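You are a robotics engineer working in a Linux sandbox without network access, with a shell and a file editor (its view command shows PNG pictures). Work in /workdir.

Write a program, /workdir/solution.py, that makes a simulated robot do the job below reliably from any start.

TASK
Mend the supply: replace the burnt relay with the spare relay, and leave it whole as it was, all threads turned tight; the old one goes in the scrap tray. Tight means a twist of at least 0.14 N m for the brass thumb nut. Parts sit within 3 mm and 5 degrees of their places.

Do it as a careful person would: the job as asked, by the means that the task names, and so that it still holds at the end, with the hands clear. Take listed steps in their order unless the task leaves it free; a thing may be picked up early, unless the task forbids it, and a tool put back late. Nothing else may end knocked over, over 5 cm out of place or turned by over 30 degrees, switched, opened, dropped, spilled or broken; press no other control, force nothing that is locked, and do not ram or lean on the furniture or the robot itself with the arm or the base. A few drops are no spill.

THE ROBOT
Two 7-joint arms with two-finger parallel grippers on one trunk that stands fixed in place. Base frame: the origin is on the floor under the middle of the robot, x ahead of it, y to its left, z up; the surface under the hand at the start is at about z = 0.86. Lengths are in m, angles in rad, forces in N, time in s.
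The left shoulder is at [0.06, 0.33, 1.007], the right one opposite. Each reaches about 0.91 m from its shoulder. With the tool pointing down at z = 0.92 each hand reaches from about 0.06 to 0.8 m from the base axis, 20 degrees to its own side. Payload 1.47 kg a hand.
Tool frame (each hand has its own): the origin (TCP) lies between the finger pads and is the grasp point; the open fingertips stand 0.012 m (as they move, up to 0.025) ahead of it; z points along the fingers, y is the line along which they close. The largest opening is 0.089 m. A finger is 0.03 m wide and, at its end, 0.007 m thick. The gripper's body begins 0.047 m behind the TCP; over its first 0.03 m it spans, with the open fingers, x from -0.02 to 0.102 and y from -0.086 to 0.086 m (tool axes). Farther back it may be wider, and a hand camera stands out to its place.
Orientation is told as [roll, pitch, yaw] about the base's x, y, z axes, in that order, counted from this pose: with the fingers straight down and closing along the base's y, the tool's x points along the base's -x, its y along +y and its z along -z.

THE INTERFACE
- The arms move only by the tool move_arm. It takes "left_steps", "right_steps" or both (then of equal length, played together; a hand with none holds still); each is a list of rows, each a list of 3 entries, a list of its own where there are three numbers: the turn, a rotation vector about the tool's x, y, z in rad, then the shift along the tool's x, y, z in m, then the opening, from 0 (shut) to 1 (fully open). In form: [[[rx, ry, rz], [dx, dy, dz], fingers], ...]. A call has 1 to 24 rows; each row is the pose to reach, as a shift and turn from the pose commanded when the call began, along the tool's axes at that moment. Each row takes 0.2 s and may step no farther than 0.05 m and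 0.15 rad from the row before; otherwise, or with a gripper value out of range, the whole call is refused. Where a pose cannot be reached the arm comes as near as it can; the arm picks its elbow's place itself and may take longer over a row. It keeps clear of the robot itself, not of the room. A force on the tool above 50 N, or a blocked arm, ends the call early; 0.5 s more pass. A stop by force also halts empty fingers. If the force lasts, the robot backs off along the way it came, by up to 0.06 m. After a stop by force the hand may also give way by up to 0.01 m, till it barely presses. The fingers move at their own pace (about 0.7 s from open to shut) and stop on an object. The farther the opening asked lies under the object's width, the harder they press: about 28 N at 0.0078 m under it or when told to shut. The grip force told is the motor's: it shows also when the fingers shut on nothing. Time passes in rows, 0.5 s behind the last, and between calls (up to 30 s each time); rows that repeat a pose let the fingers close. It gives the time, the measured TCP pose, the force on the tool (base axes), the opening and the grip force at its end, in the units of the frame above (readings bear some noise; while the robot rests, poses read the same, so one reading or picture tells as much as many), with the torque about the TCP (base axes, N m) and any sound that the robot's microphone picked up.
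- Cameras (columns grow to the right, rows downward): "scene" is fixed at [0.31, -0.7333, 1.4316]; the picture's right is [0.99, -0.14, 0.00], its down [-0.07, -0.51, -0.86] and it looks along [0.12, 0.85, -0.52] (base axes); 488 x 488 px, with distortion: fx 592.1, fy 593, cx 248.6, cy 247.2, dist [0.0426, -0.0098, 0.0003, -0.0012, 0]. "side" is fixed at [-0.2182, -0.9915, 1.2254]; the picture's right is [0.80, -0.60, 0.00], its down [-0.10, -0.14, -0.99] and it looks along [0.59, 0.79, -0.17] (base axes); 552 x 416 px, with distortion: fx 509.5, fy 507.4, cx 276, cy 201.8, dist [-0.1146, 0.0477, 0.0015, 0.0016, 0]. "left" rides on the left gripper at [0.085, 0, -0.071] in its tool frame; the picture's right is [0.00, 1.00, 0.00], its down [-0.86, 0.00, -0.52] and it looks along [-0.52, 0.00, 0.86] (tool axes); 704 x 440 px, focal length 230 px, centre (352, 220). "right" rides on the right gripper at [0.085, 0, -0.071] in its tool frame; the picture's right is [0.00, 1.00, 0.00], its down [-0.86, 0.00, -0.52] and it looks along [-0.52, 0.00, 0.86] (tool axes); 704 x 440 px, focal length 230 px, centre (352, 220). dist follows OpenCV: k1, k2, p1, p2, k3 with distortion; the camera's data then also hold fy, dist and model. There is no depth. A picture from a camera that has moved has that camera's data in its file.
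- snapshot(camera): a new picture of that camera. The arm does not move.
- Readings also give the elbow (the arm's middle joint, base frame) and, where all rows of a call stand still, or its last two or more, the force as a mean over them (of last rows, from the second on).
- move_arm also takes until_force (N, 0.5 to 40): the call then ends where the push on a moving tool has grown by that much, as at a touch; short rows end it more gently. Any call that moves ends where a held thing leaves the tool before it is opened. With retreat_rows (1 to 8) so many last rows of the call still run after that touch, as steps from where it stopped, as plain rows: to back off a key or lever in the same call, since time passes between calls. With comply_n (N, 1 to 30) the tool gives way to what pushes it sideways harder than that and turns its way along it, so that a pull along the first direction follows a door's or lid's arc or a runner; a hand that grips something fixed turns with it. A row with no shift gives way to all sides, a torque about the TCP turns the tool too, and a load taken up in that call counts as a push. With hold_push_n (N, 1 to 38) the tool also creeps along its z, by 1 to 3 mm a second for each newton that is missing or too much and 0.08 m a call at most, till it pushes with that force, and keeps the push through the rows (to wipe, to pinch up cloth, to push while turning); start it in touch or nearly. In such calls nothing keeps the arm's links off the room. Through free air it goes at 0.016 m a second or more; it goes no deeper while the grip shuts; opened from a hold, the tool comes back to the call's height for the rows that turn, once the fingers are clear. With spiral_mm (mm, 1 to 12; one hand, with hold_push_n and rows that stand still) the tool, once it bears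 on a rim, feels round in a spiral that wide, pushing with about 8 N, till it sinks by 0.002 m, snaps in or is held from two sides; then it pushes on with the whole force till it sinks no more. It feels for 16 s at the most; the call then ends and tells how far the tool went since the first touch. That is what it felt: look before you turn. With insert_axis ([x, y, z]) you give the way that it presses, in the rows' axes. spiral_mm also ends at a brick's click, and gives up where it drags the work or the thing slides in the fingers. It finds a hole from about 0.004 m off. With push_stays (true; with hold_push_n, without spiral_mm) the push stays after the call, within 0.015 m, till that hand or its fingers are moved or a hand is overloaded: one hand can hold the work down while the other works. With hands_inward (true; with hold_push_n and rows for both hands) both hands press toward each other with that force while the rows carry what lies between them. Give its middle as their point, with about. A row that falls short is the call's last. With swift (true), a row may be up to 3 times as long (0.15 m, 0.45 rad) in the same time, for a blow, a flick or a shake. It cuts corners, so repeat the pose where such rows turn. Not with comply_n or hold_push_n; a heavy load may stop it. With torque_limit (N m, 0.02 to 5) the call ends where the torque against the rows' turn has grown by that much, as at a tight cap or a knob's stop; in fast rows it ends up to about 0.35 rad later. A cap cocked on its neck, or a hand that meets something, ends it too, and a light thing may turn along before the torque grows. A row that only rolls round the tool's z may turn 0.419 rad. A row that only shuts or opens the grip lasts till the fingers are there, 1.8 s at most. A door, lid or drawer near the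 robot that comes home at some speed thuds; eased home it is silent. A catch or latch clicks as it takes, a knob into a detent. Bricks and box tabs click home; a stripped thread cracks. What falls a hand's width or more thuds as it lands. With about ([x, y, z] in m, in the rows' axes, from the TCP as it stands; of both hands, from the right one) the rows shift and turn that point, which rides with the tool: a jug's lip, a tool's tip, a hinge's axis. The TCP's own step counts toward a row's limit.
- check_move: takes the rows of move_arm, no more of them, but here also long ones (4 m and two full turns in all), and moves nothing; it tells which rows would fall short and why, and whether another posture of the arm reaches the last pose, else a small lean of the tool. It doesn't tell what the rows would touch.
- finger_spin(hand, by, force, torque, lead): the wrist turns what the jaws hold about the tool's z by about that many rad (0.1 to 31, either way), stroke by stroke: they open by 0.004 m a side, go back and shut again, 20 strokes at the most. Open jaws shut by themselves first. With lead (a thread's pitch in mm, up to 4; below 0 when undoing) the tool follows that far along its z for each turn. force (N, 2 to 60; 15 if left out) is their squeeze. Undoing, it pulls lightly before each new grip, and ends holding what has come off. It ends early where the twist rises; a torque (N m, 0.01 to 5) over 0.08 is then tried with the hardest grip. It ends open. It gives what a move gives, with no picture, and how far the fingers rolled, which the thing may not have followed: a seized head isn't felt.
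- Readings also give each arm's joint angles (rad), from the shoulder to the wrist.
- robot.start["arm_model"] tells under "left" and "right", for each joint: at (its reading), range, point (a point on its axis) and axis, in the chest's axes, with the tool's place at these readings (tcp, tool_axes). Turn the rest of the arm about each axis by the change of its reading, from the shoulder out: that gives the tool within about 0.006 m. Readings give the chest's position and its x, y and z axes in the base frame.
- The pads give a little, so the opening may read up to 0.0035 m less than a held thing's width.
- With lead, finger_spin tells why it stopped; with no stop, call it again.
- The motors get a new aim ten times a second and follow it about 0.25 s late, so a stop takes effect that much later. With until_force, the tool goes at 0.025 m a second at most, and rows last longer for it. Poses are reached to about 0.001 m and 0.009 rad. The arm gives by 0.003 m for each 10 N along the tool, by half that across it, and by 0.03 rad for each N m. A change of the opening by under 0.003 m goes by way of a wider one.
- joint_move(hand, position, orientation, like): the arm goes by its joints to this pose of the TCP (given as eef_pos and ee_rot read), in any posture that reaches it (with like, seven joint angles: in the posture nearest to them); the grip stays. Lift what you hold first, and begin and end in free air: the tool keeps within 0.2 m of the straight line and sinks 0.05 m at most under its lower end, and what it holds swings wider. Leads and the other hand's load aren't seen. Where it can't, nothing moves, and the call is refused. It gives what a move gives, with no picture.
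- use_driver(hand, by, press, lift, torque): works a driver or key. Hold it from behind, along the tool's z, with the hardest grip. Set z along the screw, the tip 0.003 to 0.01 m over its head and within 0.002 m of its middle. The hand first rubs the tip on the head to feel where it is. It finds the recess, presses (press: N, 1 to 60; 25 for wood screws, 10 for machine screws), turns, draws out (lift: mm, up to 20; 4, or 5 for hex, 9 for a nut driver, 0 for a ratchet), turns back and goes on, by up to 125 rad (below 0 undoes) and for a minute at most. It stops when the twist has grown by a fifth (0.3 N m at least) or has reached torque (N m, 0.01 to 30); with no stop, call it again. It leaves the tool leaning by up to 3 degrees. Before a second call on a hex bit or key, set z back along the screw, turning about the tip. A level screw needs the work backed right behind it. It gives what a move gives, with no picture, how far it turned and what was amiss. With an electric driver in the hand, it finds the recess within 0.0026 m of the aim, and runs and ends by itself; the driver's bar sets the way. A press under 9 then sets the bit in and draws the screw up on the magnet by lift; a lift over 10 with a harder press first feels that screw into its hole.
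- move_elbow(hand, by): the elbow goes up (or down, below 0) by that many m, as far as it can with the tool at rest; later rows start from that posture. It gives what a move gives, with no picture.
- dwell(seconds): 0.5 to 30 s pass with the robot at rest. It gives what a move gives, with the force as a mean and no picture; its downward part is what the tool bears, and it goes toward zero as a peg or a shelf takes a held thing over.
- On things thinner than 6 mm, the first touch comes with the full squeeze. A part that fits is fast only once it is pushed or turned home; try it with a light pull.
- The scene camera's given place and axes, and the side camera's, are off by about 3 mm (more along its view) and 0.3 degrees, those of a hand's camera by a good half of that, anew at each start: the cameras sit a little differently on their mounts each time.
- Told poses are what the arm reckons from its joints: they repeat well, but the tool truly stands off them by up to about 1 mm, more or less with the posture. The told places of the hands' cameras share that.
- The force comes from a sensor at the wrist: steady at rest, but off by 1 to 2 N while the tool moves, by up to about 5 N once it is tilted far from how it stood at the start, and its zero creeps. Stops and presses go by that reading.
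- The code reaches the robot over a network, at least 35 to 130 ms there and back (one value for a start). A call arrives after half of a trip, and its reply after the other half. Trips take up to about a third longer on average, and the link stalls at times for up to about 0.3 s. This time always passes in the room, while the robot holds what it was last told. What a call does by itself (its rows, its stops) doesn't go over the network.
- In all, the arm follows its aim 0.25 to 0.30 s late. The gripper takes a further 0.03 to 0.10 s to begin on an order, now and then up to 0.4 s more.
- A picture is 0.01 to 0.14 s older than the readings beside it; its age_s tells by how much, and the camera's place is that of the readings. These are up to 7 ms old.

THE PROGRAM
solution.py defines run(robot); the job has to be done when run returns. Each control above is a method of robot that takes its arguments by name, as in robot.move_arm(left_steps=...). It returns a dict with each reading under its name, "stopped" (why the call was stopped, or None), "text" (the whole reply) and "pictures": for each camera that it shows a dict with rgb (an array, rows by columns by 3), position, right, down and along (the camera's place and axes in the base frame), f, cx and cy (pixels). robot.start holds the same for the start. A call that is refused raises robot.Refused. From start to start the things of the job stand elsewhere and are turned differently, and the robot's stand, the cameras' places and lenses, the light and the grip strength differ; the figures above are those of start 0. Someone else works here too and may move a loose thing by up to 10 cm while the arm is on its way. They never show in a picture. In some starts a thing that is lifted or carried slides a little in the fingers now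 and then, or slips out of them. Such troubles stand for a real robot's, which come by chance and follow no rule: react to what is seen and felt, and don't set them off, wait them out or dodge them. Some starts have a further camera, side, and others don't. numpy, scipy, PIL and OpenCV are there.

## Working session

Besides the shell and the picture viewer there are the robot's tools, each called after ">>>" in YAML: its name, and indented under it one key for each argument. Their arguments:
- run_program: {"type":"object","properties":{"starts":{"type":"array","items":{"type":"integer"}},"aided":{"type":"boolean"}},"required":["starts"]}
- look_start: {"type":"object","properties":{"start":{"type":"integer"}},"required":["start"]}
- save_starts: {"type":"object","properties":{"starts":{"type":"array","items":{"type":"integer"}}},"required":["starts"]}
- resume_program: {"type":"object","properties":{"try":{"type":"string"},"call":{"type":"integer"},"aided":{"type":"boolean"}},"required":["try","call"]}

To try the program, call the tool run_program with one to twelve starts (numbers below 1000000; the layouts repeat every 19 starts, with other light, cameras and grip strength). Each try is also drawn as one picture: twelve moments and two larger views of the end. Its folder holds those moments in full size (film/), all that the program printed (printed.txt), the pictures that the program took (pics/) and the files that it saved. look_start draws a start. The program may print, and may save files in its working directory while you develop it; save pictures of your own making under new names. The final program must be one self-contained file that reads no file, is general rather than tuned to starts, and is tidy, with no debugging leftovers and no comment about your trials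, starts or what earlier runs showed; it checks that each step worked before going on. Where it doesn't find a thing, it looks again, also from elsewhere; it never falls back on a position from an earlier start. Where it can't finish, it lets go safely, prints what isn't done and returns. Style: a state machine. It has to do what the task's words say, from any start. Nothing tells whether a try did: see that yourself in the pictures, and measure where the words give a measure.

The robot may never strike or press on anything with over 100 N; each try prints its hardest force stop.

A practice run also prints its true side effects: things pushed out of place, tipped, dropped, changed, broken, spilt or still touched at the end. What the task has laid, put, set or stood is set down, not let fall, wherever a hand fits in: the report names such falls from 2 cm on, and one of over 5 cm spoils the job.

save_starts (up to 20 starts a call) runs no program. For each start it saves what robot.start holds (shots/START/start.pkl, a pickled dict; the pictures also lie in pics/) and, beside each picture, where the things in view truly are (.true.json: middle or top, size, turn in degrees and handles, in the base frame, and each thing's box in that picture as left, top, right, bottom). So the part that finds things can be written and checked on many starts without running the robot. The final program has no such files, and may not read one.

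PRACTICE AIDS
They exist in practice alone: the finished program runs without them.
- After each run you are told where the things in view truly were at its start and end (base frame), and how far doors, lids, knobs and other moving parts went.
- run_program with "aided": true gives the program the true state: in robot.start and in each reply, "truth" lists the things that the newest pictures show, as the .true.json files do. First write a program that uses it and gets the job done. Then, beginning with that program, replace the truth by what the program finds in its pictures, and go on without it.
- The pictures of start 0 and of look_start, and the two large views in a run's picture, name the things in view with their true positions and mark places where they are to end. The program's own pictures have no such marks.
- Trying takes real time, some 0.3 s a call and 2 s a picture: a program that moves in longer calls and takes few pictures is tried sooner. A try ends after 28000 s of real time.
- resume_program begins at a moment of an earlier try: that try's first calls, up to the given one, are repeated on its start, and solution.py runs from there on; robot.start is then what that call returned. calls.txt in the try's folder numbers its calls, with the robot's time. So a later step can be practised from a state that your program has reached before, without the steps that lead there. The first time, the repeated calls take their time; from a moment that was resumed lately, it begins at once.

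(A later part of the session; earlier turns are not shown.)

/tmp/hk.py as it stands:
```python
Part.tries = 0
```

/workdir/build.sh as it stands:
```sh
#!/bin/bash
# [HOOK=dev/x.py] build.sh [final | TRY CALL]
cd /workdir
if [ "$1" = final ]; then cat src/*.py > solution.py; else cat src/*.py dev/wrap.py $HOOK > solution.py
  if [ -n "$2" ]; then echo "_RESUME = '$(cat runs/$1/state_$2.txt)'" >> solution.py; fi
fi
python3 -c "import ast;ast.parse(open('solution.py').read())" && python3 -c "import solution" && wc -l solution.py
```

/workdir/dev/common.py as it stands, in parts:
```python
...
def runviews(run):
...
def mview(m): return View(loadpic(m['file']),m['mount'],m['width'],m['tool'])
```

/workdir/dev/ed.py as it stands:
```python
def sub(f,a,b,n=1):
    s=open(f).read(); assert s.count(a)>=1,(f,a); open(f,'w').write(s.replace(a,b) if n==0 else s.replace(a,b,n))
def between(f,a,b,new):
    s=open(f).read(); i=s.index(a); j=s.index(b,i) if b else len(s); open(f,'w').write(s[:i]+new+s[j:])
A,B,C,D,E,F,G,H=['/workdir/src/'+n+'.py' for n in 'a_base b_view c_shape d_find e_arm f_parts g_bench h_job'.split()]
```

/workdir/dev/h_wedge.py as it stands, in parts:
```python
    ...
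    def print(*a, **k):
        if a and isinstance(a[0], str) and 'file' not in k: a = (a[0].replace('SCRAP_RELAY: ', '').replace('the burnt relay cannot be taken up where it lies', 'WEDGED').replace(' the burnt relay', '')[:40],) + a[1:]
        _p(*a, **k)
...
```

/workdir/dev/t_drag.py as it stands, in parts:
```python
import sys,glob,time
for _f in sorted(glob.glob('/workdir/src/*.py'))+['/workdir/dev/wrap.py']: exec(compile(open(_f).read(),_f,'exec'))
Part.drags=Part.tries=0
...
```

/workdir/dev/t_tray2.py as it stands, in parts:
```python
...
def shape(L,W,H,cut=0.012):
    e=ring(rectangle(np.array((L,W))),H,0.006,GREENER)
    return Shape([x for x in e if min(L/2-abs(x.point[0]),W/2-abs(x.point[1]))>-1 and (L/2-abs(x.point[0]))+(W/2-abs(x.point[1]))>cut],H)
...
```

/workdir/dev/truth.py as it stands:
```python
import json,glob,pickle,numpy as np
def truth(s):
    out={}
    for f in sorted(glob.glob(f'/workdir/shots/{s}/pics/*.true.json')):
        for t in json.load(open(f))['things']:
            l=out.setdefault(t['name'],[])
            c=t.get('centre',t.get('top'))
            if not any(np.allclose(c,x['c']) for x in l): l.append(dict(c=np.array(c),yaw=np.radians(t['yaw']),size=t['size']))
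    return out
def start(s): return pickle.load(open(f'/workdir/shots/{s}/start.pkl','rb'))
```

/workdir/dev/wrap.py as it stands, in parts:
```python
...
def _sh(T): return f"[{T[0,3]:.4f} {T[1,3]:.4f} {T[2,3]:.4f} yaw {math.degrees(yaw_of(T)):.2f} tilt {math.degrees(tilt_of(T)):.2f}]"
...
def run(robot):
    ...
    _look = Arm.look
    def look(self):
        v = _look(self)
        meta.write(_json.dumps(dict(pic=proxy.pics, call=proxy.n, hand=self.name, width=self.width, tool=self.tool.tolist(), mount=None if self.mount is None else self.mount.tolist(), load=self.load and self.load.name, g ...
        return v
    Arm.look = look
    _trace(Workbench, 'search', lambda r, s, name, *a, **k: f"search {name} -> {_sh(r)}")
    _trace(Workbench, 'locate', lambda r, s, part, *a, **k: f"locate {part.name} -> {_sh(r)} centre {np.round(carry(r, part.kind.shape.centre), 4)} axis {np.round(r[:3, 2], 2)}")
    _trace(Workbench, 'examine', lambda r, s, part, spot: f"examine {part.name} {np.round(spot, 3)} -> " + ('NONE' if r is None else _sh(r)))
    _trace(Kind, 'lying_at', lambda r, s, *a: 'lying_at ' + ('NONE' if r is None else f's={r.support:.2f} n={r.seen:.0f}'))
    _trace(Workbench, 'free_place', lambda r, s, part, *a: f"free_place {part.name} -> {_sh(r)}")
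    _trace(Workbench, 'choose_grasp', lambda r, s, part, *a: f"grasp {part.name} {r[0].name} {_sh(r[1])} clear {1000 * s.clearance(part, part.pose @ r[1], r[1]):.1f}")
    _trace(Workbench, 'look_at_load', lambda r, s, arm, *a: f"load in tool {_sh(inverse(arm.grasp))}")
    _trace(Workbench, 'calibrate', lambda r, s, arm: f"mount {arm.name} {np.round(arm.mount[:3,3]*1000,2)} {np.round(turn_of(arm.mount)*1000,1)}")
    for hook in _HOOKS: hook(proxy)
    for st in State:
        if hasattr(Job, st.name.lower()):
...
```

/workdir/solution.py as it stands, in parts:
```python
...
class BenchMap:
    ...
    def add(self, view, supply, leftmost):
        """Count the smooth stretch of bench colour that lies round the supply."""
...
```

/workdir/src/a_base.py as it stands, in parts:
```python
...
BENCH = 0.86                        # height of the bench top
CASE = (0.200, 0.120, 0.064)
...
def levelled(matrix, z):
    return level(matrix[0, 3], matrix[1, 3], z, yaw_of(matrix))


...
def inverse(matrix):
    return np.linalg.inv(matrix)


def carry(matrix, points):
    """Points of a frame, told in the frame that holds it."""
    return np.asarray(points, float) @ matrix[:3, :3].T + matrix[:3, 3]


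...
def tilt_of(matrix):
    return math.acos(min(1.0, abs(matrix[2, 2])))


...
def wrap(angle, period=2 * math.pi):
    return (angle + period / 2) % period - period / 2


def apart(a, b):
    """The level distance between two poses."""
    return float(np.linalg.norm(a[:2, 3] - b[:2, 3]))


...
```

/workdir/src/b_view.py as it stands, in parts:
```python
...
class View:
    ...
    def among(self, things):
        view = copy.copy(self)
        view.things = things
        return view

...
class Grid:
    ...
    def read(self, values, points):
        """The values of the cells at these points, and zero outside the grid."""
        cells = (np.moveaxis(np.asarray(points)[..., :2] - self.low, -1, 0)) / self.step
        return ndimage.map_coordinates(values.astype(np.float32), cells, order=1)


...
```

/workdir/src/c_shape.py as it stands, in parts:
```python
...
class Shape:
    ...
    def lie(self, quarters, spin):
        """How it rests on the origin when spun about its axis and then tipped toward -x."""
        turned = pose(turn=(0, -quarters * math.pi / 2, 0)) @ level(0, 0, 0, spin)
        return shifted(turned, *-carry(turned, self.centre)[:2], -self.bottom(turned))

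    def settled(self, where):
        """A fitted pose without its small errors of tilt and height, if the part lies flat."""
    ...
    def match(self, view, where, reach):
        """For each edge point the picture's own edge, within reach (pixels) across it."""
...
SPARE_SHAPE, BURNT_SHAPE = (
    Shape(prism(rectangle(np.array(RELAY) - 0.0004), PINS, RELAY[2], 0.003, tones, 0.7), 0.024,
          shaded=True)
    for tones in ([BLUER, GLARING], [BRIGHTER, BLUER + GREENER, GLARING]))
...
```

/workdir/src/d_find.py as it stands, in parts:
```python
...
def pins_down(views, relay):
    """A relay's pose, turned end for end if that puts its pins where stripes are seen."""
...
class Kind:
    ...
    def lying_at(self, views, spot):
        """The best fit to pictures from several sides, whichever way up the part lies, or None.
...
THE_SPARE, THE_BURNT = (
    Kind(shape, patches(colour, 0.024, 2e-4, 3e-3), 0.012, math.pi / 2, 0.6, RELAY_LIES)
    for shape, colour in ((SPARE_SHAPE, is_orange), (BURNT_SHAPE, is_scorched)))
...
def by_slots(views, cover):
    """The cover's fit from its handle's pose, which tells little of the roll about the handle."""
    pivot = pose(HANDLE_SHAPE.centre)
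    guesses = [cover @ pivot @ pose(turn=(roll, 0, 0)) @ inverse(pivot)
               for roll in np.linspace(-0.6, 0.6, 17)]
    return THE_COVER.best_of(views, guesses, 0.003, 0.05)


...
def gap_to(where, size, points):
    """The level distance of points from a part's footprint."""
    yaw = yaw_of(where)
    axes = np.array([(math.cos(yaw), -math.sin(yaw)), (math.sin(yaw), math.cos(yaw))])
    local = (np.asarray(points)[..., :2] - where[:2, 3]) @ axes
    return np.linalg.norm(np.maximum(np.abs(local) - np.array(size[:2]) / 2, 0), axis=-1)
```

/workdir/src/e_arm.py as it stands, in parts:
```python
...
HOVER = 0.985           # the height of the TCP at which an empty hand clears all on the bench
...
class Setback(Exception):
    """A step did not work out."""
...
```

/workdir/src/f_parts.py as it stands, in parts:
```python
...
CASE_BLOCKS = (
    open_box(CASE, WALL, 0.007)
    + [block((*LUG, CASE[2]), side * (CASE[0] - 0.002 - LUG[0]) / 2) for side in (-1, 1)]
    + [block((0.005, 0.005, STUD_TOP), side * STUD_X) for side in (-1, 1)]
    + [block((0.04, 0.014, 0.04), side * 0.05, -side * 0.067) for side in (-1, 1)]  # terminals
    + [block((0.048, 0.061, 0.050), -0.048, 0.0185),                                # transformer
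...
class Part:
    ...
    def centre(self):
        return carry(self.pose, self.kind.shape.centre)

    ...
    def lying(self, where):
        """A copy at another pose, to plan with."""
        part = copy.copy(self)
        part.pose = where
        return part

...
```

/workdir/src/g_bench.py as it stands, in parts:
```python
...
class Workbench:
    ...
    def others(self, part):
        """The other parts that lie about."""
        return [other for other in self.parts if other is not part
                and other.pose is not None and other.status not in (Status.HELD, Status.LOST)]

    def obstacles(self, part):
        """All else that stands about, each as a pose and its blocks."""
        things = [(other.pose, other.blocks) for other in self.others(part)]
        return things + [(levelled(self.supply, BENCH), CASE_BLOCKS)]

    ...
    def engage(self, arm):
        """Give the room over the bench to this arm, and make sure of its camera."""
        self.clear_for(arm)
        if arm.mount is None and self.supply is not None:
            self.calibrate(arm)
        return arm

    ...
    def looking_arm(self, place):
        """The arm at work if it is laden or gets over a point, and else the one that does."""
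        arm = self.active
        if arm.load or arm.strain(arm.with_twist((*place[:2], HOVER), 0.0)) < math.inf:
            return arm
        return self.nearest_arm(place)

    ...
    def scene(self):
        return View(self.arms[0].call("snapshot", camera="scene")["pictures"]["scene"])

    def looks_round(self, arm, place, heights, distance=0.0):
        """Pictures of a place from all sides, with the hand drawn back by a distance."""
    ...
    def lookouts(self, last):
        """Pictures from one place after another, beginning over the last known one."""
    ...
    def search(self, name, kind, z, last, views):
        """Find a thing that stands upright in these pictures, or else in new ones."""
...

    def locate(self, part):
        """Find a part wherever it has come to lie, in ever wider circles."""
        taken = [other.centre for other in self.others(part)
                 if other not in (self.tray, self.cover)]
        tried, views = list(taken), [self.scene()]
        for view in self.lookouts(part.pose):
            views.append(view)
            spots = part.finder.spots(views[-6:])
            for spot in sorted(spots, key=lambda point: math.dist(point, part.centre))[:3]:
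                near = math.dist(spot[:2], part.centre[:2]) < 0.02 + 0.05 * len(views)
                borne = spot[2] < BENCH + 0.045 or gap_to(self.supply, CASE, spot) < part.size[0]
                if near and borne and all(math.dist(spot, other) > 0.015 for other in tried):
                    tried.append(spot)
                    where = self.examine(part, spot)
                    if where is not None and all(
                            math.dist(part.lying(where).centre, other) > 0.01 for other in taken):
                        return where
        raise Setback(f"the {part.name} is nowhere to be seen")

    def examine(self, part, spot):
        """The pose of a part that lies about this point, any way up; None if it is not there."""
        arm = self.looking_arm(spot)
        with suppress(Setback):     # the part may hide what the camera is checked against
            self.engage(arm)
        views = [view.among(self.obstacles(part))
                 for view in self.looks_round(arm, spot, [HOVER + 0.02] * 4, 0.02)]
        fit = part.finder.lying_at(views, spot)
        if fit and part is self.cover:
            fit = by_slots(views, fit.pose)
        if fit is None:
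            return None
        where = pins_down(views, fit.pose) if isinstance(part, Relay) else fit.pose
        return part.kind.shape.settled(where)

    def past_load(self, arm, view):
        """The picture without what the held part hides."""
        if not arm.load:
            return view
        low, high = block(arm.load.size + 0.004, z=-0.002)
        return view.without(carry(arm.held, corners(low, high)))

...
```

```bash
cd /workdir; nproc; cat > dev/t_exam.py <<'E'
import re,ast
exec(open('/workdir/dev/common.py').read())
for _f in sorted(glob.glob('/workdir/src/[ef]_*.py')): exec(compile(open(_f).read(),_f,'exec'))
from multiprocessing import Pool
OVER=[b.copy() for b in CASE_BLOCKS]
for b in OVER[5:9]: b[0,2]=0.05
cases=[]
for run in sorted(os.path.basename(d) for d in glob.glob('/workdir/runs/048*')+glob.glob('/workdir/runs/051*')):
    V={m['pic']:m for m in runviews(run)}; pics=[]
    for l in open(f'/workdir/runs/{run}/log.txt'):
        m=re.search(r'SNAP#(\d+)',l)
        if m: pics.append(int(m.group(1)))
        m=re.match(r'    examine burnt relay \[(.*?)\]',l)
        if m and all(p in V for p in pics[-4:]):
            ms=[V[p] for p in pics[-4:]]; t=ms[-1]['truth'].get('burnt relay'); spot=np.array(list(map(float,m.group(1).split())))
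            if t:
                loc=carry(inverse(ms[0]['supply']),t[0][0])
                if loc[0]>0.064 and math.dist(spot,t[0][0])<0.04: cases.append((run,ms,spot,t[0],loc))
def one(c):
    run,ms,spot,t,loc=c; out=f"{run[:3]}:{run[9:]} {ms[0]['call']} {np.round(1000*loc).astype(int)} t{t[2]}"
    for blocks in (CASE_BLOCKS,OVER):
        views=[mview(m).among([(levelled(ms[0]['supply'],BENCH),blocks)]) for m in ms]
        fit=THE_BURNT.lying_at(views,spot)
        out+=' | NONE' if not fit else f" | s{fit.support:.2f} n{fit.seen:.0f} e{1000*math.dist(carry(fit.pose,BURNT_SHAPE.centre),t[0]):.0f} t{math.degrees(tilt_of(fit.pose)):.0f}"
    return out
with Pool(4) as p:
    for o in p.imap(one,cases): print(o,flush=True)
E
OMP_NUM_THREADS=1 OPENBLAS_NUM_THREADS=1 timeout 570 python3 dev/t_exam.py
```

```text
2
048:131 395 [65 29 21] t90 | s0.67 n201 e5 t58 | s0.66 n203 e5 t58
048:131 423 [65 29 21] t90 | s0.82 n181 e5 t88 | s0.82 n184 e5 t88
048:131 500 [67 32 21] t90 | s0.85 n164 e5 t87 | s0.83 n165 e5 t86
048:134 362 [69 39 20] t90 | s0.84 n195 e3 t89 | s0.84 n195 e3 t89
048:134 457 [84 18 23] t90 | s0.63 n183 e10 t86 | s0.67 n181 e6 t89
048:134 498 [85 20 23] t90 | s0.67 n195 e6 t90 | s0.68 n211 e6 t86
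048:135 274 [ 76 -10  22] t90 | s0.80 n196 e4 t89 | s0.80 n183 e4 t88
```

```bash
cd /workdir; pkill -f t_exam; cat > /tmp/e.py <<'E'
exec(open('/workdir/dev/ed.py').read())
between(G,"    def locate(self, part):","    def past_load(",'''    def locate(self, part):
        """Find a part wherever it has come to lie.  A faint likeness waits for a better one."""
        faint = []
        for fit in self.sightings(part):
            if fit.support > 0.7:
                return fit.pose
            faint.append(fit)
        if not faint:
            raise Setback(f"the {part.name} is nowhere to be seen")
        return max(faint, key=lambda fit: fit.support - 0.3 * apart(fit.pose, part.pose)).pose

    def sightings(self, part):
        """Fits to what looks like a part, in ever wider circles round its last known place."""
        taken = [other.centre for other in self.others(part)
                 if other not in (self.tray, self.cover)]
        tried, views = list(taken), [self.scene()]
        for view in self.lookouts(part.pose):
            views.append(view)
            spots = part.finder.spots(views[-6:])
            for spot in sorted(spots, key=lambda point: math.dist(point, part.centre))[:3]:
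                near = math.dist(spot[:2], part.centre[:2]) < 0.02 + 0.05 * len(views)
                borne = spot[2] < BENCH + 0.045 or gap_to(self.supply, CASE, spot) < part.size[0]
                if near and borne and all(math.dist(spot, other) > 0.015 for other in tried):
                    tried.append(spot)
                    fit = self.examine(part, spot)
                    if fit and all(math.dist(part.lying(fit.pose).centre, other) > 0.01
                                   for other in taken):
                        yield fit

    def examine(self, part, spot):
        """The fit of a part that lies about this point, any way up; None if it is not there."""
        arm = self.looking_arm(spot)
        with suppress(Setback):     # the part may hide what the camera is checked against
            self.engage(arm)
        views = [view.among(self.obstacles(part))
                 for view in self.looks_round(arm, spot, [HOVER + 0.02] * 4, 0.02)]
        fit = part.finder.lying_at(views, spot)
        if fit and part is self.cover:
            fit = by_slots(views, fit.pose)
        if fit is None:
            return None
        where = pins_down(views, fit.pose) if isinstance(part, Relay) else fit.pose
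        return fit._replace(pose=part.kind.shape.settled(where))

''')
sub('/workdir/dev/wrap.py',"""('NONE' if r is None else _sh(r)))""","""('NONE' if r is None else _sh(r.pose)))""")
E
python3 /tmp/e.py; cat dev/h_drop.py; HOOK=/tmp/hk.py ./build.sh 051_start141 377
```

```text
# forced drops: open the fingers by surprise some calls after a part has been lifted
def _hook(proxy):
    rng = np.random.default_rng(int(abs(proxy.start['left_eef_pos'][1]) * 1e4) + int(abs(proxy.start['right_eef_pos'][0]) * 1e4) + _SEED)
    todo = list(_DROPS); wait = {}
    _call = Arm.call
    def call(self, control, **k):
        part = self.load
        key = part and next((d for d in todo if d.rstrip('@') == proxy.state), None)
        if key and control == 'move_arm' and self.tool[2, 3] > 0.965 and 'hold_push_n' not in k:
            h = self.name; rows = k[h + '_steps']; S = inverse(proxy.job.supply)
            ok = [i for i, r in enumerate(rows) if not key.endswith('@') or (np.abs(carry(S @ self.tool, r[1])[:2]) < (0.09, 0.05)).all()]
            if 'until_force' in k: ok = ok[:1]
            if key not in wait: wait[key] = rng.integers(0, 8 if key.endswith('@') else 20)
            n = wait[key]; wait[key] -= len(ok)
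            if ok and (wait[key] < 0 or 'until_force' in k):
                todo.remove(key); wait.pop(key); o = (self.width + 0.008) / FULL_OPENING
                self.readings.update(self.robot.move_arm(**{h + '_steps': rows[:ok[min(n, len(ok) - 1)] + 1]}))
                self.robot.move_arm(**{h + '_steps': [[[0, 0, 0], [0, 0, 0], o]]})
                self.readings.update(self.robot.move_arm(**{h + '_steps': [[[0, 0, 0], [0, 0, 0], 0]]}))
                _log('### DROP', key, _sh(self.held), np.round(carry(S, self.held[:3, 3]), 3))
                return _call(self, 'dwell', seconds=0.5)
        return _call(self, control, **k)
    Arm.call = call
    _rec = Job.recover
    def recover(self, part):
        try: _rec(self, part)
        finally:
            name = [n for n in proxy.truth if part.name.split()[0] in n and 'case' not in n][0]
            c = min(proxy.truth[name], key=lambda t: math.dist(t[0], part.centre))
            print(f"  ->{part.status.name[:4]} tilt {math.degrees(math.acos(min(1, max(-1, part.pose[2, 2])))):.0f}/{c[2]} z{c[0][2]} err {1000 * math.dist(c[0], part.centre):.0f}")
    Job.recover = recover
    if any(d.endswith('@') for d in _DROPS):
        def stop(self, part): self.finish(); raise _Stop
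        Job.fit_cover = stop
_HOOKS.append(_hook)
2369 solution.py
```

>>> resume_program:
  try: "051_start141"
  call: 377
  aided: true

```text
start 141: the program ran to its end; ended at 1299 s after 327 calls; force stops 0; side effects: none; picture: runs/052_start141/film.png
truly, at the start (base frame, m): bench supply case middle [0.496, -0.17, 0.898], turned -103.0 degrees; supply cover middle [0.504, -0.172, 0.935], turned -103.0 degrees; spare relay middle [0.47, -0.367, 0.881], turned 94.0 degrees; brass thumb nut middle [0.523, -0.088, 0.933], turned -103.0 degrees; brass thumb nut middle [0.484, -0.256, 0.933], turned -103.0 degrees; scrap top [0.449, 0.13, 0.864], turned -90.0 degrees; scrap tray middle [0.449, 0.13, 0.875], turned -90.0 degrees; supply leaflet middle [0.722, -0.004, 0.993], turned -85.0 degrees
truly, at the end (base frame, m): bench supply case middle [0.495, -0.17, 0.898], turned -104.0 degrees; supply cover middle [0.503, -0.173, 0.935], turned -104.0 degrees; spare relay middle [0.494, -0.207, 0.894], turned 76.0 degrees; brass thumb nut middle [0.523, -0.089, 0.933], turned 147.0 degrees; brass thumb nut middle [0.482, -0.256, 0.933], turned 126.0 degrees; burnt relay middle [0.457, 0.131, 0.874], turned 145.0 degrees; scrap top [0.449, 0.13, 0.864], turned -90.0 degrees
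t=1140.2 A nut is on its seat and bears a twist of 0.25 N m.
t=1280.8 A nut is on its seat and bears a twist of 0.25 N m.
t=1298.6 The supply is mended.
```

```bash
cd /workdir; ./build.sh final; awk 'length>100' solution.py; python3 - <<'E'
import ast,re,collections
src=open('solution.py').read(); t=ast.parse(src)
words=collections.Counter(re.findall(r'[A-Za-z_]\w*',src))
defs=set()
for n in ast.walk(t):
    if isinstance(n,(ast.FunctionDef,ast.ClassDef)): defs.add(n.name)
    elif isinstance(n,ast.Name) and isinstance(n.ctx,ast.Store): defs.add(n.id)
    elif isinstance(n,ast.Attribute) and isinstance(n.ctx,ast.Store): defs.add(n.attr)
    elif isinstance(n,ast.alias): defs.add((n.asname or n.name))
print('once:',sorted(d for d in defs if words[d]<2))
print(re.findall(r'.*(?:truth|open\(|debug|TODO|trial run|pickle).*',src))
E
sed -n '/def depth_in_case/,/def leeway/p;/def grip(/,/def give_up_grasp/p' src/g_bench.py
```

```text
2245 solution.py
once: ['drag_clear', 'find_socket', 'fit_cover', 'inspect', 'lift_cover', 'park_cover', 'park_nut', 'plug_spare', 'pull_relay', 'recover', 'scrap_relay', 'start_nut', 'survey', 'tighten_nut', 'turn_up', 'undo_nut']
[]
    def depth_in_case(self, part):
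        """How far down from the case's rim a part reaches; nothing if it is not in the case."""
        inside = gap_to(self.supply, CASE, part.centre) == 0
        return max(0.0, BENCH + CASE[2] - part.bottom) if inside else 0.0

    def out_from_under(self, part):
        """The shift that brings a part out from under a stud's lug, if it has fallen there."""
        x, y, z = carry(inverse(self.supply) @ part.pose, part.kind.shape.edges.point).T
        inside = (np.abs(x) < CASE[0] / 2) & (np.abs(y) < LUG[1] / 2 + 0.003) & (z < CASE[2] - 0.01)
        farthest, free = max(x[inside], key=abs, default=0.0), CASE[0] / 2 - LUG[0] - 0.005
        return (np.clip(farthest, -free, free) - farthest) * self.supply[:3, 0]

    def is_wedged(self, part, grasp):
        """Whether a fallen part lies too tight for a grasp, or has defied the fingers twice."""
        if part is self.cover or not part.just_found:
            return False
        return (self.clearance(part, part.pose @ grasp, grasp) < 0.0015
                or part.tries > 1 and self.depth_in_case(part) > 0)

    def way_out(self, part):
        """The short level move that leaves the most room round a part that is wedged."""
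        shape, points = part.kind.shape, part.kind.shape.edges.point

        def worth(where):
            room = max(self.clearance(part, where @ grasp, grasp)
                       for grasp in part.lying(where).pinches(UPRIGHT))
            way = np.linspace(carry(part.pose, points), carry(where, points), 4)
            clashes = [np.mean(self.gaps(part, stage + 0.003 * UP) < -0.0005) for stage in way]
            return min(room, 0.01) - 0.25 * max(clashes) - clashes[-1]

        shifts = raised(np.vstack([circle(0.015, 12), circle(0.03, 16)]), 0.0)
        places = (shape.moved(part.pose, shift, turn * UP)
                  for shift in shifts for turn in (0.0, -0.5, 0.5))
        return max(places, key=worth) @ inverse(part.pose)

    def leeway(self, part, place, room):
    def grip(self, part, goals):
        """Take up a part with the hand that is best for going on to one of the goals."""
        arm, grasp = self.choose_grasp(part, goals)
        if part.drags < 3 and self.is_wedged(part, grasp):
            part.status = Status.WEDGED
            raise Setback(f"the {part.name} cannot be taken up where it lies")
        part.tries += 1
        self.engage(arm).set_fingers(self.opening_for(part, grasp))
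        if part is self.burnt and part.status is Status.FITTED:
            self.over_case(arm, part.pose @ grasp)
        else:
            arm.hover(part.pose @ grasp)
        self.look_at(part, arm)
        if part.status is Status.LOOSE and (part.pose @ grasp)[2, 3] < HOVER - 0.07:
            self.approach(arm, part, grasp, 0.05)
            self.look_at(part, arm)
        if arm.strain(part.pose @ grasp) == math.inf:
            raise Setback(f"the {part.name} has moved out of this hand's reach")
        self.pick_up(arm, part, grasp)
        return arm

    def approach(self, arm, part, grasp, height):
        """Come down to this height over a grasp."""
        if not self.descend(arm, drawn_up(part.pose @ grasp, height)):
            part.blocked += either_way(arm.tool)
            self.give_up_grasp(arm, part)
            raise Setback(f"something bars the way to the {part.name}")

    def pick_up(self, arm, part, grasp):
        self.approach(arm, part, grasp, 0.005)
        arm.ease_to(part.pose @ grasp, 0.0007)
        arm.set_fingers(0.0)
        if not part.width(grasp) - 0.004 < arm.width < part.span(grasp) + 0.002:
            arm.set_fingers(max(arm.width + LEAST_ROOM, self.opening_for(part, grasp)))
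            self.give_up_grasp(arm, part)
            raise Setback(f"the fingers did not close on the {part.name}")
        pull = 20.0 if part is self.burnt and part.status is Status.FITTED else 9.0
        arm.take(part, part.pose)
        aside = self.out_from_under(part)
        if aside.any():
            arm.move(shifted(arm.tool, *aside + 0.01 * UP), 0.002, until_force=6.0)
        if not arm.draw_out(max(0.018, self.depth_in_case(part)), pull):
            self.let_go(arm, Status.LOST)
            raise Setback(f"the {part.name} holds fast")
        part.just_found, part.blocked, part.tries, part.drags = False, [], 0, 0

    def give_up_grasp(self, arm, part):
```

>>> run_program:
  starts: [142,143,144,145,146,147,148,149,150,151,152,153]

```text
start 142: the program ran to its end; ended at 782 s after 472 calls; force stops 0; side effects: none; picture: runs/053_start142/film.png
truly, at the start (base frame, m): bench supply case middle [0.507, -0.177, 0.898], turned -81.0 degrees; supply cover middle [0.515, -0.176, 0.935], turned -81.0 degrees; spare relay middle [0.462, -0.324, 0.881], turned -24.0 degrees; brass thumb nut middle [0.501, -0.091, 0.933], turned -81.0 degrees; brass thumb nut middle [0.529, -0.261, 0.933], turned -81.0 degrees; scrap top [0.498, 0.06, 0.864], turned 106.0 degrees; scrap tray middle [0.498, 0.06, 0.875], turned 106.0 degrees; supply leaflet middle [0.762, 0.085, 0.993], turned -96.0 degrees
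truly, at the end (base frame, m): bench supply case middle [0.507, -0.178, 0.898], turned -81.0 degrees; supply cover middle [0.515, -0.176, 0.935], turned -81.0 degrees; spare relay middle [0.521, -0.212, 0.894], turned 99.0 degrees; brass thumb nut middle [0.501, -0.092, 0.933], turned 145.0 degrees; brass thumb nut middle [0.529, -0.261, 0.933], turned 8.0 degrees; burnt relay middle [0.498, 0.062, 0.885], turned -45.0 degrees; scrap top [0.498, 0.06, 0.864], turned 106.0 degrees
A nut is on its seat and bears a twist of 0.29 N m.
A nut is on its seat and bears a twist of 0.22 N m.
The supply is mended.

start 143: the program ran to its end; ended at 784 s after 477 calls; force stops 0; side effects: none; picture: runs/053_start143/film.png
truly, at the start (base frame, m): bench supply case middle [0.452, 0.062, 0.898], turned -22.0 degrees; supply cover middle [0.455, 0.069, 0.935], turned -22.0 degrees; spare relay middle [0.34, -0.177, 0.881], turned 102.0 degrees; brass thumb nut middle [0.376, 0.101, 0.933], turned -22.0 degrees; brass thumb nut middle [0.535, 0.037, 0.933], turned -22.0 degrees; scrap top [0.399, 0.28, 0.864], turned -90.0 degrees; scrap tray middle [0.399, 0.28, 0.875], turned -90.0 degrees; supply leaflet middle [0.725, 0.233, 0.993], turned -91.0 degrees
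truly, at the end (base frame, m): bench supply case middle [0.512, 0.027, 0.898], turned 2.0 degrees; supply cover middle [0.511, 0.034, 0.935], turned 2.0 degrees; spare relay middle [0.548, 0.036, 0.894], turned -178.0 degrees; brass thumb nut middle [0.426, 0.033, 0.933], turned -142.0 degrees; brass thumb nut middle [0.597, 0.037, 0.933], turned -169.0 degrees; burnt relay middle [0.4, 0.278, 0.885], turned 45.0 degrees; scrap top [0.399, 0.28, 0.864], turned -90.0 degrees; scrap tray middle [0.399, 0.28, 0.875], turned -90.0 degrees
UNDO_NUT: the supply has moved.
A nut is on its seat and bears a twist of 0.24 N m.
A nut is on its seat and bears a twist of 0.25 N m.
The supply is mended.

start 144: the program ran to its end; ended at 839 s after 501 calls; force stops 0; side effects: none; picture: runs/053_start144/film.png
truly, at the start (base frame, m): bench supply case middle [0.591, -0.087, 0.898], turned -110.0 degrees; supply cover middle [0.598, -0.09, 0.935], turned -110.0 degrees; spare relay middle [0.731, -0.086, 0.881], turned -69.0 degrees; brass thumb nut middle [0.628, -0.009, 0.933], turned -110.0 degrees; brass thumb nut middle [0.568, -0.171, 0.933], turned -110.0 degrees; burnt relay middle [0.586, -0.124, 0.894], turned -110.0 degrees; scrap top [0.689, 0.184, 0.864], turned -20.0 degrees
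truly, at the end (base frame, m): bench supply case middle [0.589, -0.087, 0.898], turned -111.0 degrees; supply cover middle [0.597, -0.089, 0.935], turned -111.0 degrees; spare relay middle [0.584, -0.123, 0.894], turned 69.0 degrees; brass thumb nut middle [0.628, -0.009, 0.933], turned 144.0 degrees; brass thumb nut middle [0.566, -0.17, 0.933], turned 116.0 degrees; burnt relay middle [0.689, 0.185, 0.885], turned -90.0 degrees; scrap top [0.689, 0.184, 0.864], turned -20.0 degrees
A nut is on its seat and bears a twist of 0.25 N m.
A nut is on its seat and bears a twist of 0.20 N m.
The supply is mended.

start 145: the program ran to its end; ended at 825 s after 511 calls; force stops 0; side effects: none; picture: runs/053_start145/film.png
truly, at the start (base frame, m): bench supply case middle [0.645, 0.107, 0.898], turned -105.0 degrees; supply cover middle [0.653, 0.105, 0.935], turned -105.0 degrees; spare relay middle [0.628, -0.198, 0.881], turned -42.0 degrees; brass thumb nut middle [0.675, 0.188, 0.933], turned -105.0 degrees; brass thumb nut middle [0.631, 0.022, 0.933], turned -105.0 degrees; burnt relay middle [0.644, 0.07, 0.894], turned -105.0 degrees; scrap top [0.549, 0.33, 0.864], turned -90.0 degrees; scrap tray middle [0.549, 0.33, 0.875], turned -90.0 degrees
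truly, at the end (base frame, m): bench supply case middle [0.643, 0.107, 0.898], turned -106.0 degrees; supply cover middle [0.65, 0.104, 0.935], turned -106.0 degrees; spare relay middle [0.64, 0.07, 0.895], turned 74.0 degrees; brass thumb nut middle [0.674, 0.187, 0.933], turned 54.0 degrees; brass thumb nut middle [0.627, 0.022, 0.933], turned 131.0 degrees; burnt relay middle [0.549, 0.329, 0.885], turned -135.0 degrees; scrap top [0.549, 0.33, 0.864], turned -90.0 degrees; scrap tray middle [0.549, 0.33, 0.875], turned -90.0 degrees
A nut is on its seat and bears a twist of 0.22 N m.
A nut is on its seat and bears a twist of 0.22 N m.
The supply is mended.

start 146: the program ran to its end; ended at 768 s after 451 calls; force stops 0; side effects: none; picture: runs/053_start146/film.png
truly, at the start (base frame, m): bench supply case middle [0.581, -0.181, 0.898], turned -113.0 degrees; supply cover middle [0.589, -0.184, 0.935], turned -113.0 degrees; spare relay middle [0.434, -0.319, 0.881], turned -94.0 degrees; brass thumb nut middle [0.622, -0.105, 0.933], turned -113.0 degrees; brass thumb nut middle [0.555, -0.263, 0.933], turned -113.0 degrees; scrap top [0.499, 0.13, 0.864], turned -90.0 degrees; scrap tray middle [0.499, 0.13, 0.875], turned -90.0 degrees
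truly, at the end (base frame, m): bench supply case middle [0.58, -0.181, 0.898], turned -114.0 degrees; supply cover middle [0.588, -0.184, 0.935], turned -114.0 degrees; spare relay middle [0.573, -0.217, 0.894], turned -114.0 degrees; brass thumb nut middle [0.622, -0.105, 0.933], turned 117.0 degrees; brass thumb nut middle [0.552, -0.263, 0.933], turned 117.0 degrees; burnt relay middle [0.499, 0.126, 0.885], turned -90.0 degrees; scrap top [0.499, 0.13, 0.864], turned -90.0 degrees
A nut is on its seat and bears a twist of 0.20 N m.
A nut is on its seat and bears a twist of 0.25 N m.
The supply is mended.

start 147: the program ran to its end; ended at 783 s after 482 calls; force stops 0; side effects: none; picture: runs/053_start147/film.png
truly, at the start (base frame, m): bench supply case middle [0.503, 0.03, 0.898], turned -68.0 degrees; supply cover middle [0.51, 0.033, 0.935], turned -68.0 degrees; spare relay middle [0.492, -0.117, 0.881], turned 98.0 degrees; brass thumb nut middle [0.479, 0.113, 0.933], turned -68.0 degrees; brass thumb nut middle [0.542, -0.047, 0.933], turned -68.0 degrees; burnt relay middle [0.523, 0.0, 0.894], turned -68.0 degrees; scrap top [0.449, 0.23, 0.864], turned -90.0 degrees; scrap tray middle [0.449, 0.23, 0.875], turned -90.0 degrees
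truly, at the end (base frame, m): bench supply case middle [0.503, 0.03, 0.898], turned -68.0 degrees; supply cover middle [0.51, 0.033, 0.935], turned -68.0 degrees; spare relay middle [0.524, -0.001, 0.894], turned 111.0 degrees; brass thumb nut middle [0.479, 0.113, 0.933], turned -176.0 degrees; brass thumb nut middle [0.542, -0.047, 0.933], turned 124.0 degrees; burnt relay middle [0.45, 0.231, 0.885], turned -45.0 degrees; scrap top [0.449, 0.23, 0.864], turned -90.0 degrees; scrap tray middle [0.449, 0.23, 0.875], turned -90.0 degrees
A nut is on its seat and bears a twist of 0.25 N m.
A nut is on its seat and bears a twist of 0.24 N m.
The supply is mended.

start 148: the program ran to its end; ended at 779 s after 462 calls; force stops 0; side effects: none; picture: runs/053_start148/film.png
truly, at the start (base frame, m): bench supply case middle [0.465, -0.158, 0.898], turned -51.0 degrees; supply cover middle [0.471, -0.153, 0.935], turned -51.0 degrees; spare relay middle [0.433, -0.361, 0.881], turned -58.0 degrees; brass thumb nut middle [0.417, -0.086, 0.933], turned -51.0 degrees; brass thumb nut middle [0.526, -0.219, 0.933], turned -51.0 degrees; burnt relay middle [0.494, -0.181, 0.894], turned -51.0 degrees; scrap top [0.449, 0.13, 0.864], turned -90.0 degrees; scrap tray middle [0.449, 0.13, 0.875], turned -90.0 degrees
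truly, at the end (base frame, m): bench supply case middle [0.463, -0.159, 0.898], turned -52.0 degrees; supply cover middle [0.469, -0.154, 0.935], turned -52.0 degrees; spare relay middle [0.492, -0.182, 0.894], turned -51.0 degrees; brass thumb nut middle [0.416, -0.086, 0.933], turned -156.0 degrees; brass thumb nut middle [0.522, -0.222, 0.933], turned 110.0 degrees; burnt relay middle [0.448, 0.131, 0.885], turned 0.0 degrees; scrap top [0.449, 0.13, 0.864], turned -90.0 degrees
A nut is on its seat and bears a twist of 0.24 N m.
A nut is on its seat and bears a twist of 0.25 N m.
The supply is mended.

start 149: the program ran to its end; ended at 797 s after 482 calls; force stops 0; side effects: none; picture: runs/053_start149/film.png
truly, at the start (base frame, m): bench supply case middle [0.528, 0.025, 0.898], turned -60.0 degrees; supply cover middle [0.535, 0.029, 0.935], turned -60.0 degrees; spare relay middle [0.619, -0.222, 0.881], turned -117.0 degrees; brass thumb nut middle [0.492, 0.103, 0.933], turned -60.0 degrees; brass thumb nut middle [0.577, -0.046, 0.933], turned -60.0 degrees; burnt relay middle [0.552, -0.003, 0.894], turned -60.0 degrees; scrap top [0.499, 0.33, 0.864], turned -90.0 degrees; scrap tray middle [0.499, 0.33, 0.875], turned -90.0 degrees
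truly, at the end (base frame, m): bench supply case middle [0.527, 0.024, 0.898], turned -61.0 degrees; supply cover middle [0.534, 0.028, 0.935], turned -61.0 degrees; spare relay middle [0.551, -0.004, 0.894], turned -60.0 degrees; brass thumb nut middle [0.492, 0.103, 0.933], turned -167.0 degrees; brass thumb nut middle [0.576, -0.048, 0.933], turned 107.0 degrees; burnt relay middle [0.5, 0.33, 0.885], turned -45.0 degrees; scrap top [0.499, 0.33, 0.864], turned -90.0 degrees; scrap tray middle [0.499, 0.33, 0.875], turned -90.0 degrees
A nut is on its seat and bears a twist of 0.26 N m.
A nut is on its seat and bears a twist of 0.22 N m.
The supply is mended.

start 150: the program ran to its end; ended at 825 s after 478 calls; force stops 0; side effects: none; picture: runs/053_start150/film.png
truly, at the start (base frame, m): bench supply case middle [0.543, -0.058, 0.898], turned -111.0 degrees; supply cover middle [0.55, -0.061, 0.935], turned -111.0 degrees; spare relay middle [0.579, -0.277, 0.881], turned -13.0 degrees; brass thumb nut middle [0.581, 0.019, 0.933], turned -111.0 degrees; brass thumb nut middle [0.519, -0.142, 0.933], turned -111.0 degrees; burnt relay middle [0.537, -0.095, 0.894], turned -111.0 degrees; scrap top [0.499, 0.23, 0.864], turned -90.0 degrees; scrap tray middle [0.499, 0.23, 0.875], turned -90.0 degrees
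truly, at the end (base frame, m): bench supply case middle [0.542, -0.058, 0.898], turned -113.0 degrees; supply cover middle [0.55, -0.061, 0.935], turned -113.0 degrees; spare relay middle [0.536, -0.094, 0.894], turned -113.0 degrees; brass thumb nut middle [0.582, 0.019, 0.933], turned 141.0 degrees; brass thumb nut middle [0.516, -0.14, 0.933], turned 113.0 degrees; burnt relay middle [0.498, 0.232, 0.885], turned -135.0 degrees; scrap top [0.499, 0.23, 0.864], turned -90.0 degrees; scrap tray middle [0.499, 0.23, 0.875], turned -90.0 degrees
A nut is on its seat and bears a twist of 0.20 N m.
A nut is on its seat and bears a twist of 0.32 N m.
The supply is mended.

start 151: the program ran to its end; ended at 799 s after 484 calls; force stops 0; side effects: none; picture: runs/053_start151/film.png
truly, at the start (base frame, m): bench supply case middle [0.48, -0.033, 0.898], turned -80.0 degrees; supply cover middle [0.488, -0.031, 0.935], turned -80.0 degrees; spare relay middle [0.418, -0.2, 0.881], turned 167.0 degrees; brass thumb nut middle [0.473, 0.053, 0.933], turned -80.0 degrees; brass thumb nut middle [0.503, -0.116, 0.933], turned -80.0 degrees; burnt relay middle [0.494, -0.067, 0.894], turned -80.0 degrees; scrap top [0.399, 0.18, 0.864], turned -90.0 degrees; scrap tray middle [0.399, 0.18, 0.875], turned -90.0 degrees; supply leaflet middle [0.763, 0.047, 0.993], turned -79.0 degrees
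truly, at the end (base frame, m): bench supply case middle [0.477, -0.034, 0.898], turned -81.0 degrees; supply cover middle [0.486, -0.033, 0.935], turned -81.0 degrees; spare relay middle [0.491, -0.068, 0.895], turned 99.0 degrees; brass thumb nut middle [0.472, 0.052, 0.933], turned 165.0 degrees; brass thumb nut middle [0.498, -0.118, 0.933], turned 144.0 degrees; burnt relay middle [0.399, 0.181, 0.885], turned -45.0 degrees; scrap top [0.399, 0.18, 0.864], turned -90.0 degrees; scrap tray middle [0.399, 0.18, 0.875], turned -90.0 degrees
START_NUT: the nut is not where it was.
A nut is on its seat and bears a twist of 0.27 N m.
A nut is on its seat and bears a twist of 0.21 N m.
The supply is mended.

start 152: the program ran to its end; ended at 794 s after 489 calls; force stops 0; side effects: none; picture: runs/053_start152/film.png
truly, at the start (base frame, m): bench supply case middle [0.492, -0.072, 0.898], turned -112.0 degrees; supply cover middle [0.499, -0.075, 0.935], turned -112.0 degrees; spare relay middle [0.47, -0.222, 0.881], turned 164.0 degrees; brass thumb nut middle [0.531, 0.005, 0.933], turned -112.0 degrees; brass thumb nut middle [0.467, -0.155, 0.933], turned -112.0 degrees; burnt relay middle [0.486, -0.108, 0.894], turned -112.0 degrees; scrap top [0.399, 0.13, 0.864], turned -90.0 degrees; scrap tray middle [0.399, 0.13, 0.875], turned -90.0 degrees; supply leaflet middle [0.746, 0.048, 0.993], turned -91.0 degrees
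truly, at the end (base frame, m): bench supply case middle [0.491, -0.072, 0.898], turned -112.0 degrees; supply cover middle [0.499, -0.075, 0.935], turned -112.0 degrees; spare relay middle [0.485, -0.109, 0.894], turned 68.0 degrees; brass thumb nut middle [0.53, 0.005, 0.933], turned 173.0 degrees; brass thumb nut middle [0.466, -0.155, 0.933], turned 115.0 degrees; burnt relay middle [0.399, 0.123, 0.885], turned -90.0 degrees; scrap top [0.399, 0.13, 0.864], turned -90.0 degrees
PARK_NUT: the nut slipped out of the fingers.
A nut is on its seat and bears a twist of 0.23 N m.
A nut is on its seat and bears a twist of 0.22 N m.
The supply is mended.

start 153: the program ran to its end; ended at 819 s after 477 calls; force stops 0; side effects: none; picture: runs/053_start153/film.png
truly, at the start (base frame, m): bench supply case middle [0.553, 0.047, 0.898], turned -97.0 degrees; supply cover middle [0.561, 0.046, 0.935], turned -97.0 degrees; spare relay middle [0.547, 0.198, 0.881], turned -158.0 degrees; brass thumb nut middle [0.571, 0.132, 0.933], turned -97.0 degrees; brass thumb nut middle [0.551, -0.039, 0.933], turned -97.0 degrees; scrap top [0.449, 0.33, 0.864], turned -90.0 degrees; scrap tray middle [0.449, 0.33, 0.875], turned -90.0 degrees
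truly, at the end (base frame, m): bench supply case middle [0.553, 0.047, 0.898], turned -97.0 degrees; supply cover middle [0.561, 0.046, 0.935], turned -97.0 degrees; brass thumb nut middle [0.571, 0.132, 0.933], turned 89.0 degrees; brass thumb nut middle [0.551, -0.039, 0.933], turned 155.0 degrees; burnt relay middle [0.45, 0.331, 0.885], turned -45.0 degrees; scrap top [0.449, 0.33, 0.864], turned -90.0 degrees; scrap tray middle [0.449, 0.33, 0.875], turned -90.0 degrees
A nut is on its seat and bears a twist of 0.28 N m.
A nut is on its seat and bears a twist of 0.24 N m.
The supply is mended.
```

```bash
cd /workdir; cp solution.py old/solution_053.py; cp -r src old/src_053; head -30 runs/053_start143/calls.txt | cut -c1-110; ls runs/053_start143/pics | grep png | head -14 | tr '\n' ' '; echo; ls runs/053_start153/pics | grep png | tr '\n' ' '
```

```text
1 9.9 s joint_move
2 11.1 s move_arm
3 12.6 s joint_move
4 13.8 s joint_move
5 14.8 s dwell
6 14.9 s snapshot
7 17.5 s joint_move
8 18.5 s dwell
9 18.6 s snapshot
10 21.2 s joint_move
11 22.2 s dwell
12 22.3 s snapshot
13 24.8 s joint_move
14 25.8 s dwell
15 25.9 s snapshot
16 30.2 s dwell
17 30.2 s snapshot
18 32.3 s move_arm
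19 34.2 s joint_move
20 35.2 s dwell
21 35.3 s snapshot
22 37.5 s move_arm
23 38.3 s move_arm
24 39.1 s move_arm
25 39.9 s move_arm
26 40.7 s move_arm
27 41.9 s move_arm
28 44.5 s move_arm
29 45.9 s move_arm
30 49.1 s move_arm
000_left.png 000_right.png 000_scene.png 000_side.png 007_right.png 011_right.png 015_right.png 018_right.png 021_right.png 026_right.png 086_right.png 092_right.png 093_scene.png 097_right.png 
000_left.png 000_right.png 000_scene.png 000_side.png 009_right.png 013_right.png 017_right.png 020_right.png 023_right.png 028_right.png 087_right.png 098_left.png 101_left.png 105_left.png 108_left.png 113_left.png 167_left.png 178_right.png 193_right.png 199_right.png 204_right.png 215_left.png 235_left.png 242_left.png 247_left.png 250_left.png 267_left.png 283_left.png 292_right.png 295_right.png 311_right.png 318_right.png 328_right.png 333_right.png 337_right.png 352_right.png 369_right.png 421_right.png 430_left.png 433_left.png 449_left.png 466_left.png 517_left.png 521_left.png 523_left.png 
```

View /workdir/runs/053_start153/film.png

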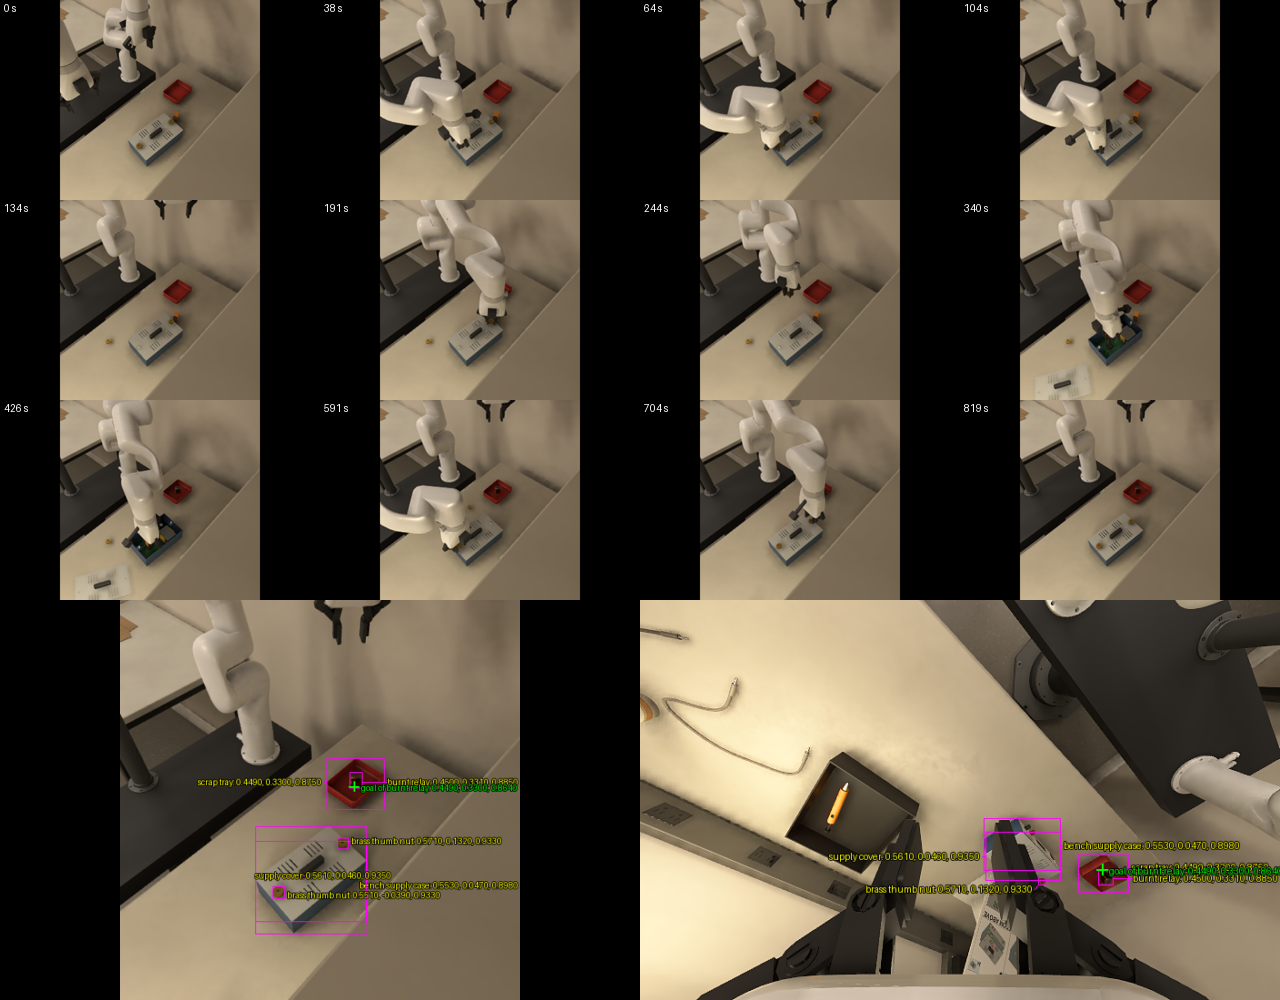

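```bash
cd /workdir; python3 - <<'E'
import cv2,numpy as np
a='/workdir/runs/053_start143/pics/'; b='/workdir/runs/053_start153/pics/'
fs=[a+'026_right.png',a+'086_right.png',a+'092_right.png',b+'283_left.png']
ims=[cv2.resize(cv2.imread(f),(640,400)) for f in fs]
cv2.imwrite('/workdir/v/a.png',np.vstack([np.hstack(ims[:2]),np.hstack(ims[2:])]))
E
sed -n 72,90p runs/053_start143/calls.txt | tr '\n' ';'
```

```text
72 128.7 s snapshot;73 131.3 s move_arm;74 132.6 s joint_move;75 133.6 s dwell;76 133.7 s snapshot;77 135.8 s move_arm;78 136.6 s move_arm;79 137.4 s move_arm;80 138.2 s move_arm;81 139.1 s move_arm;82 139.9 s move_arm;83 140.9 s move_arm;84 141.7 s move_arm;85 142.7 s move_arm;86 145.9 s move_arm;87 147.1 s move_arm;88 150.3 s move_arm;89 151.3 s move_arm;90 154.6 s move_arm;
```

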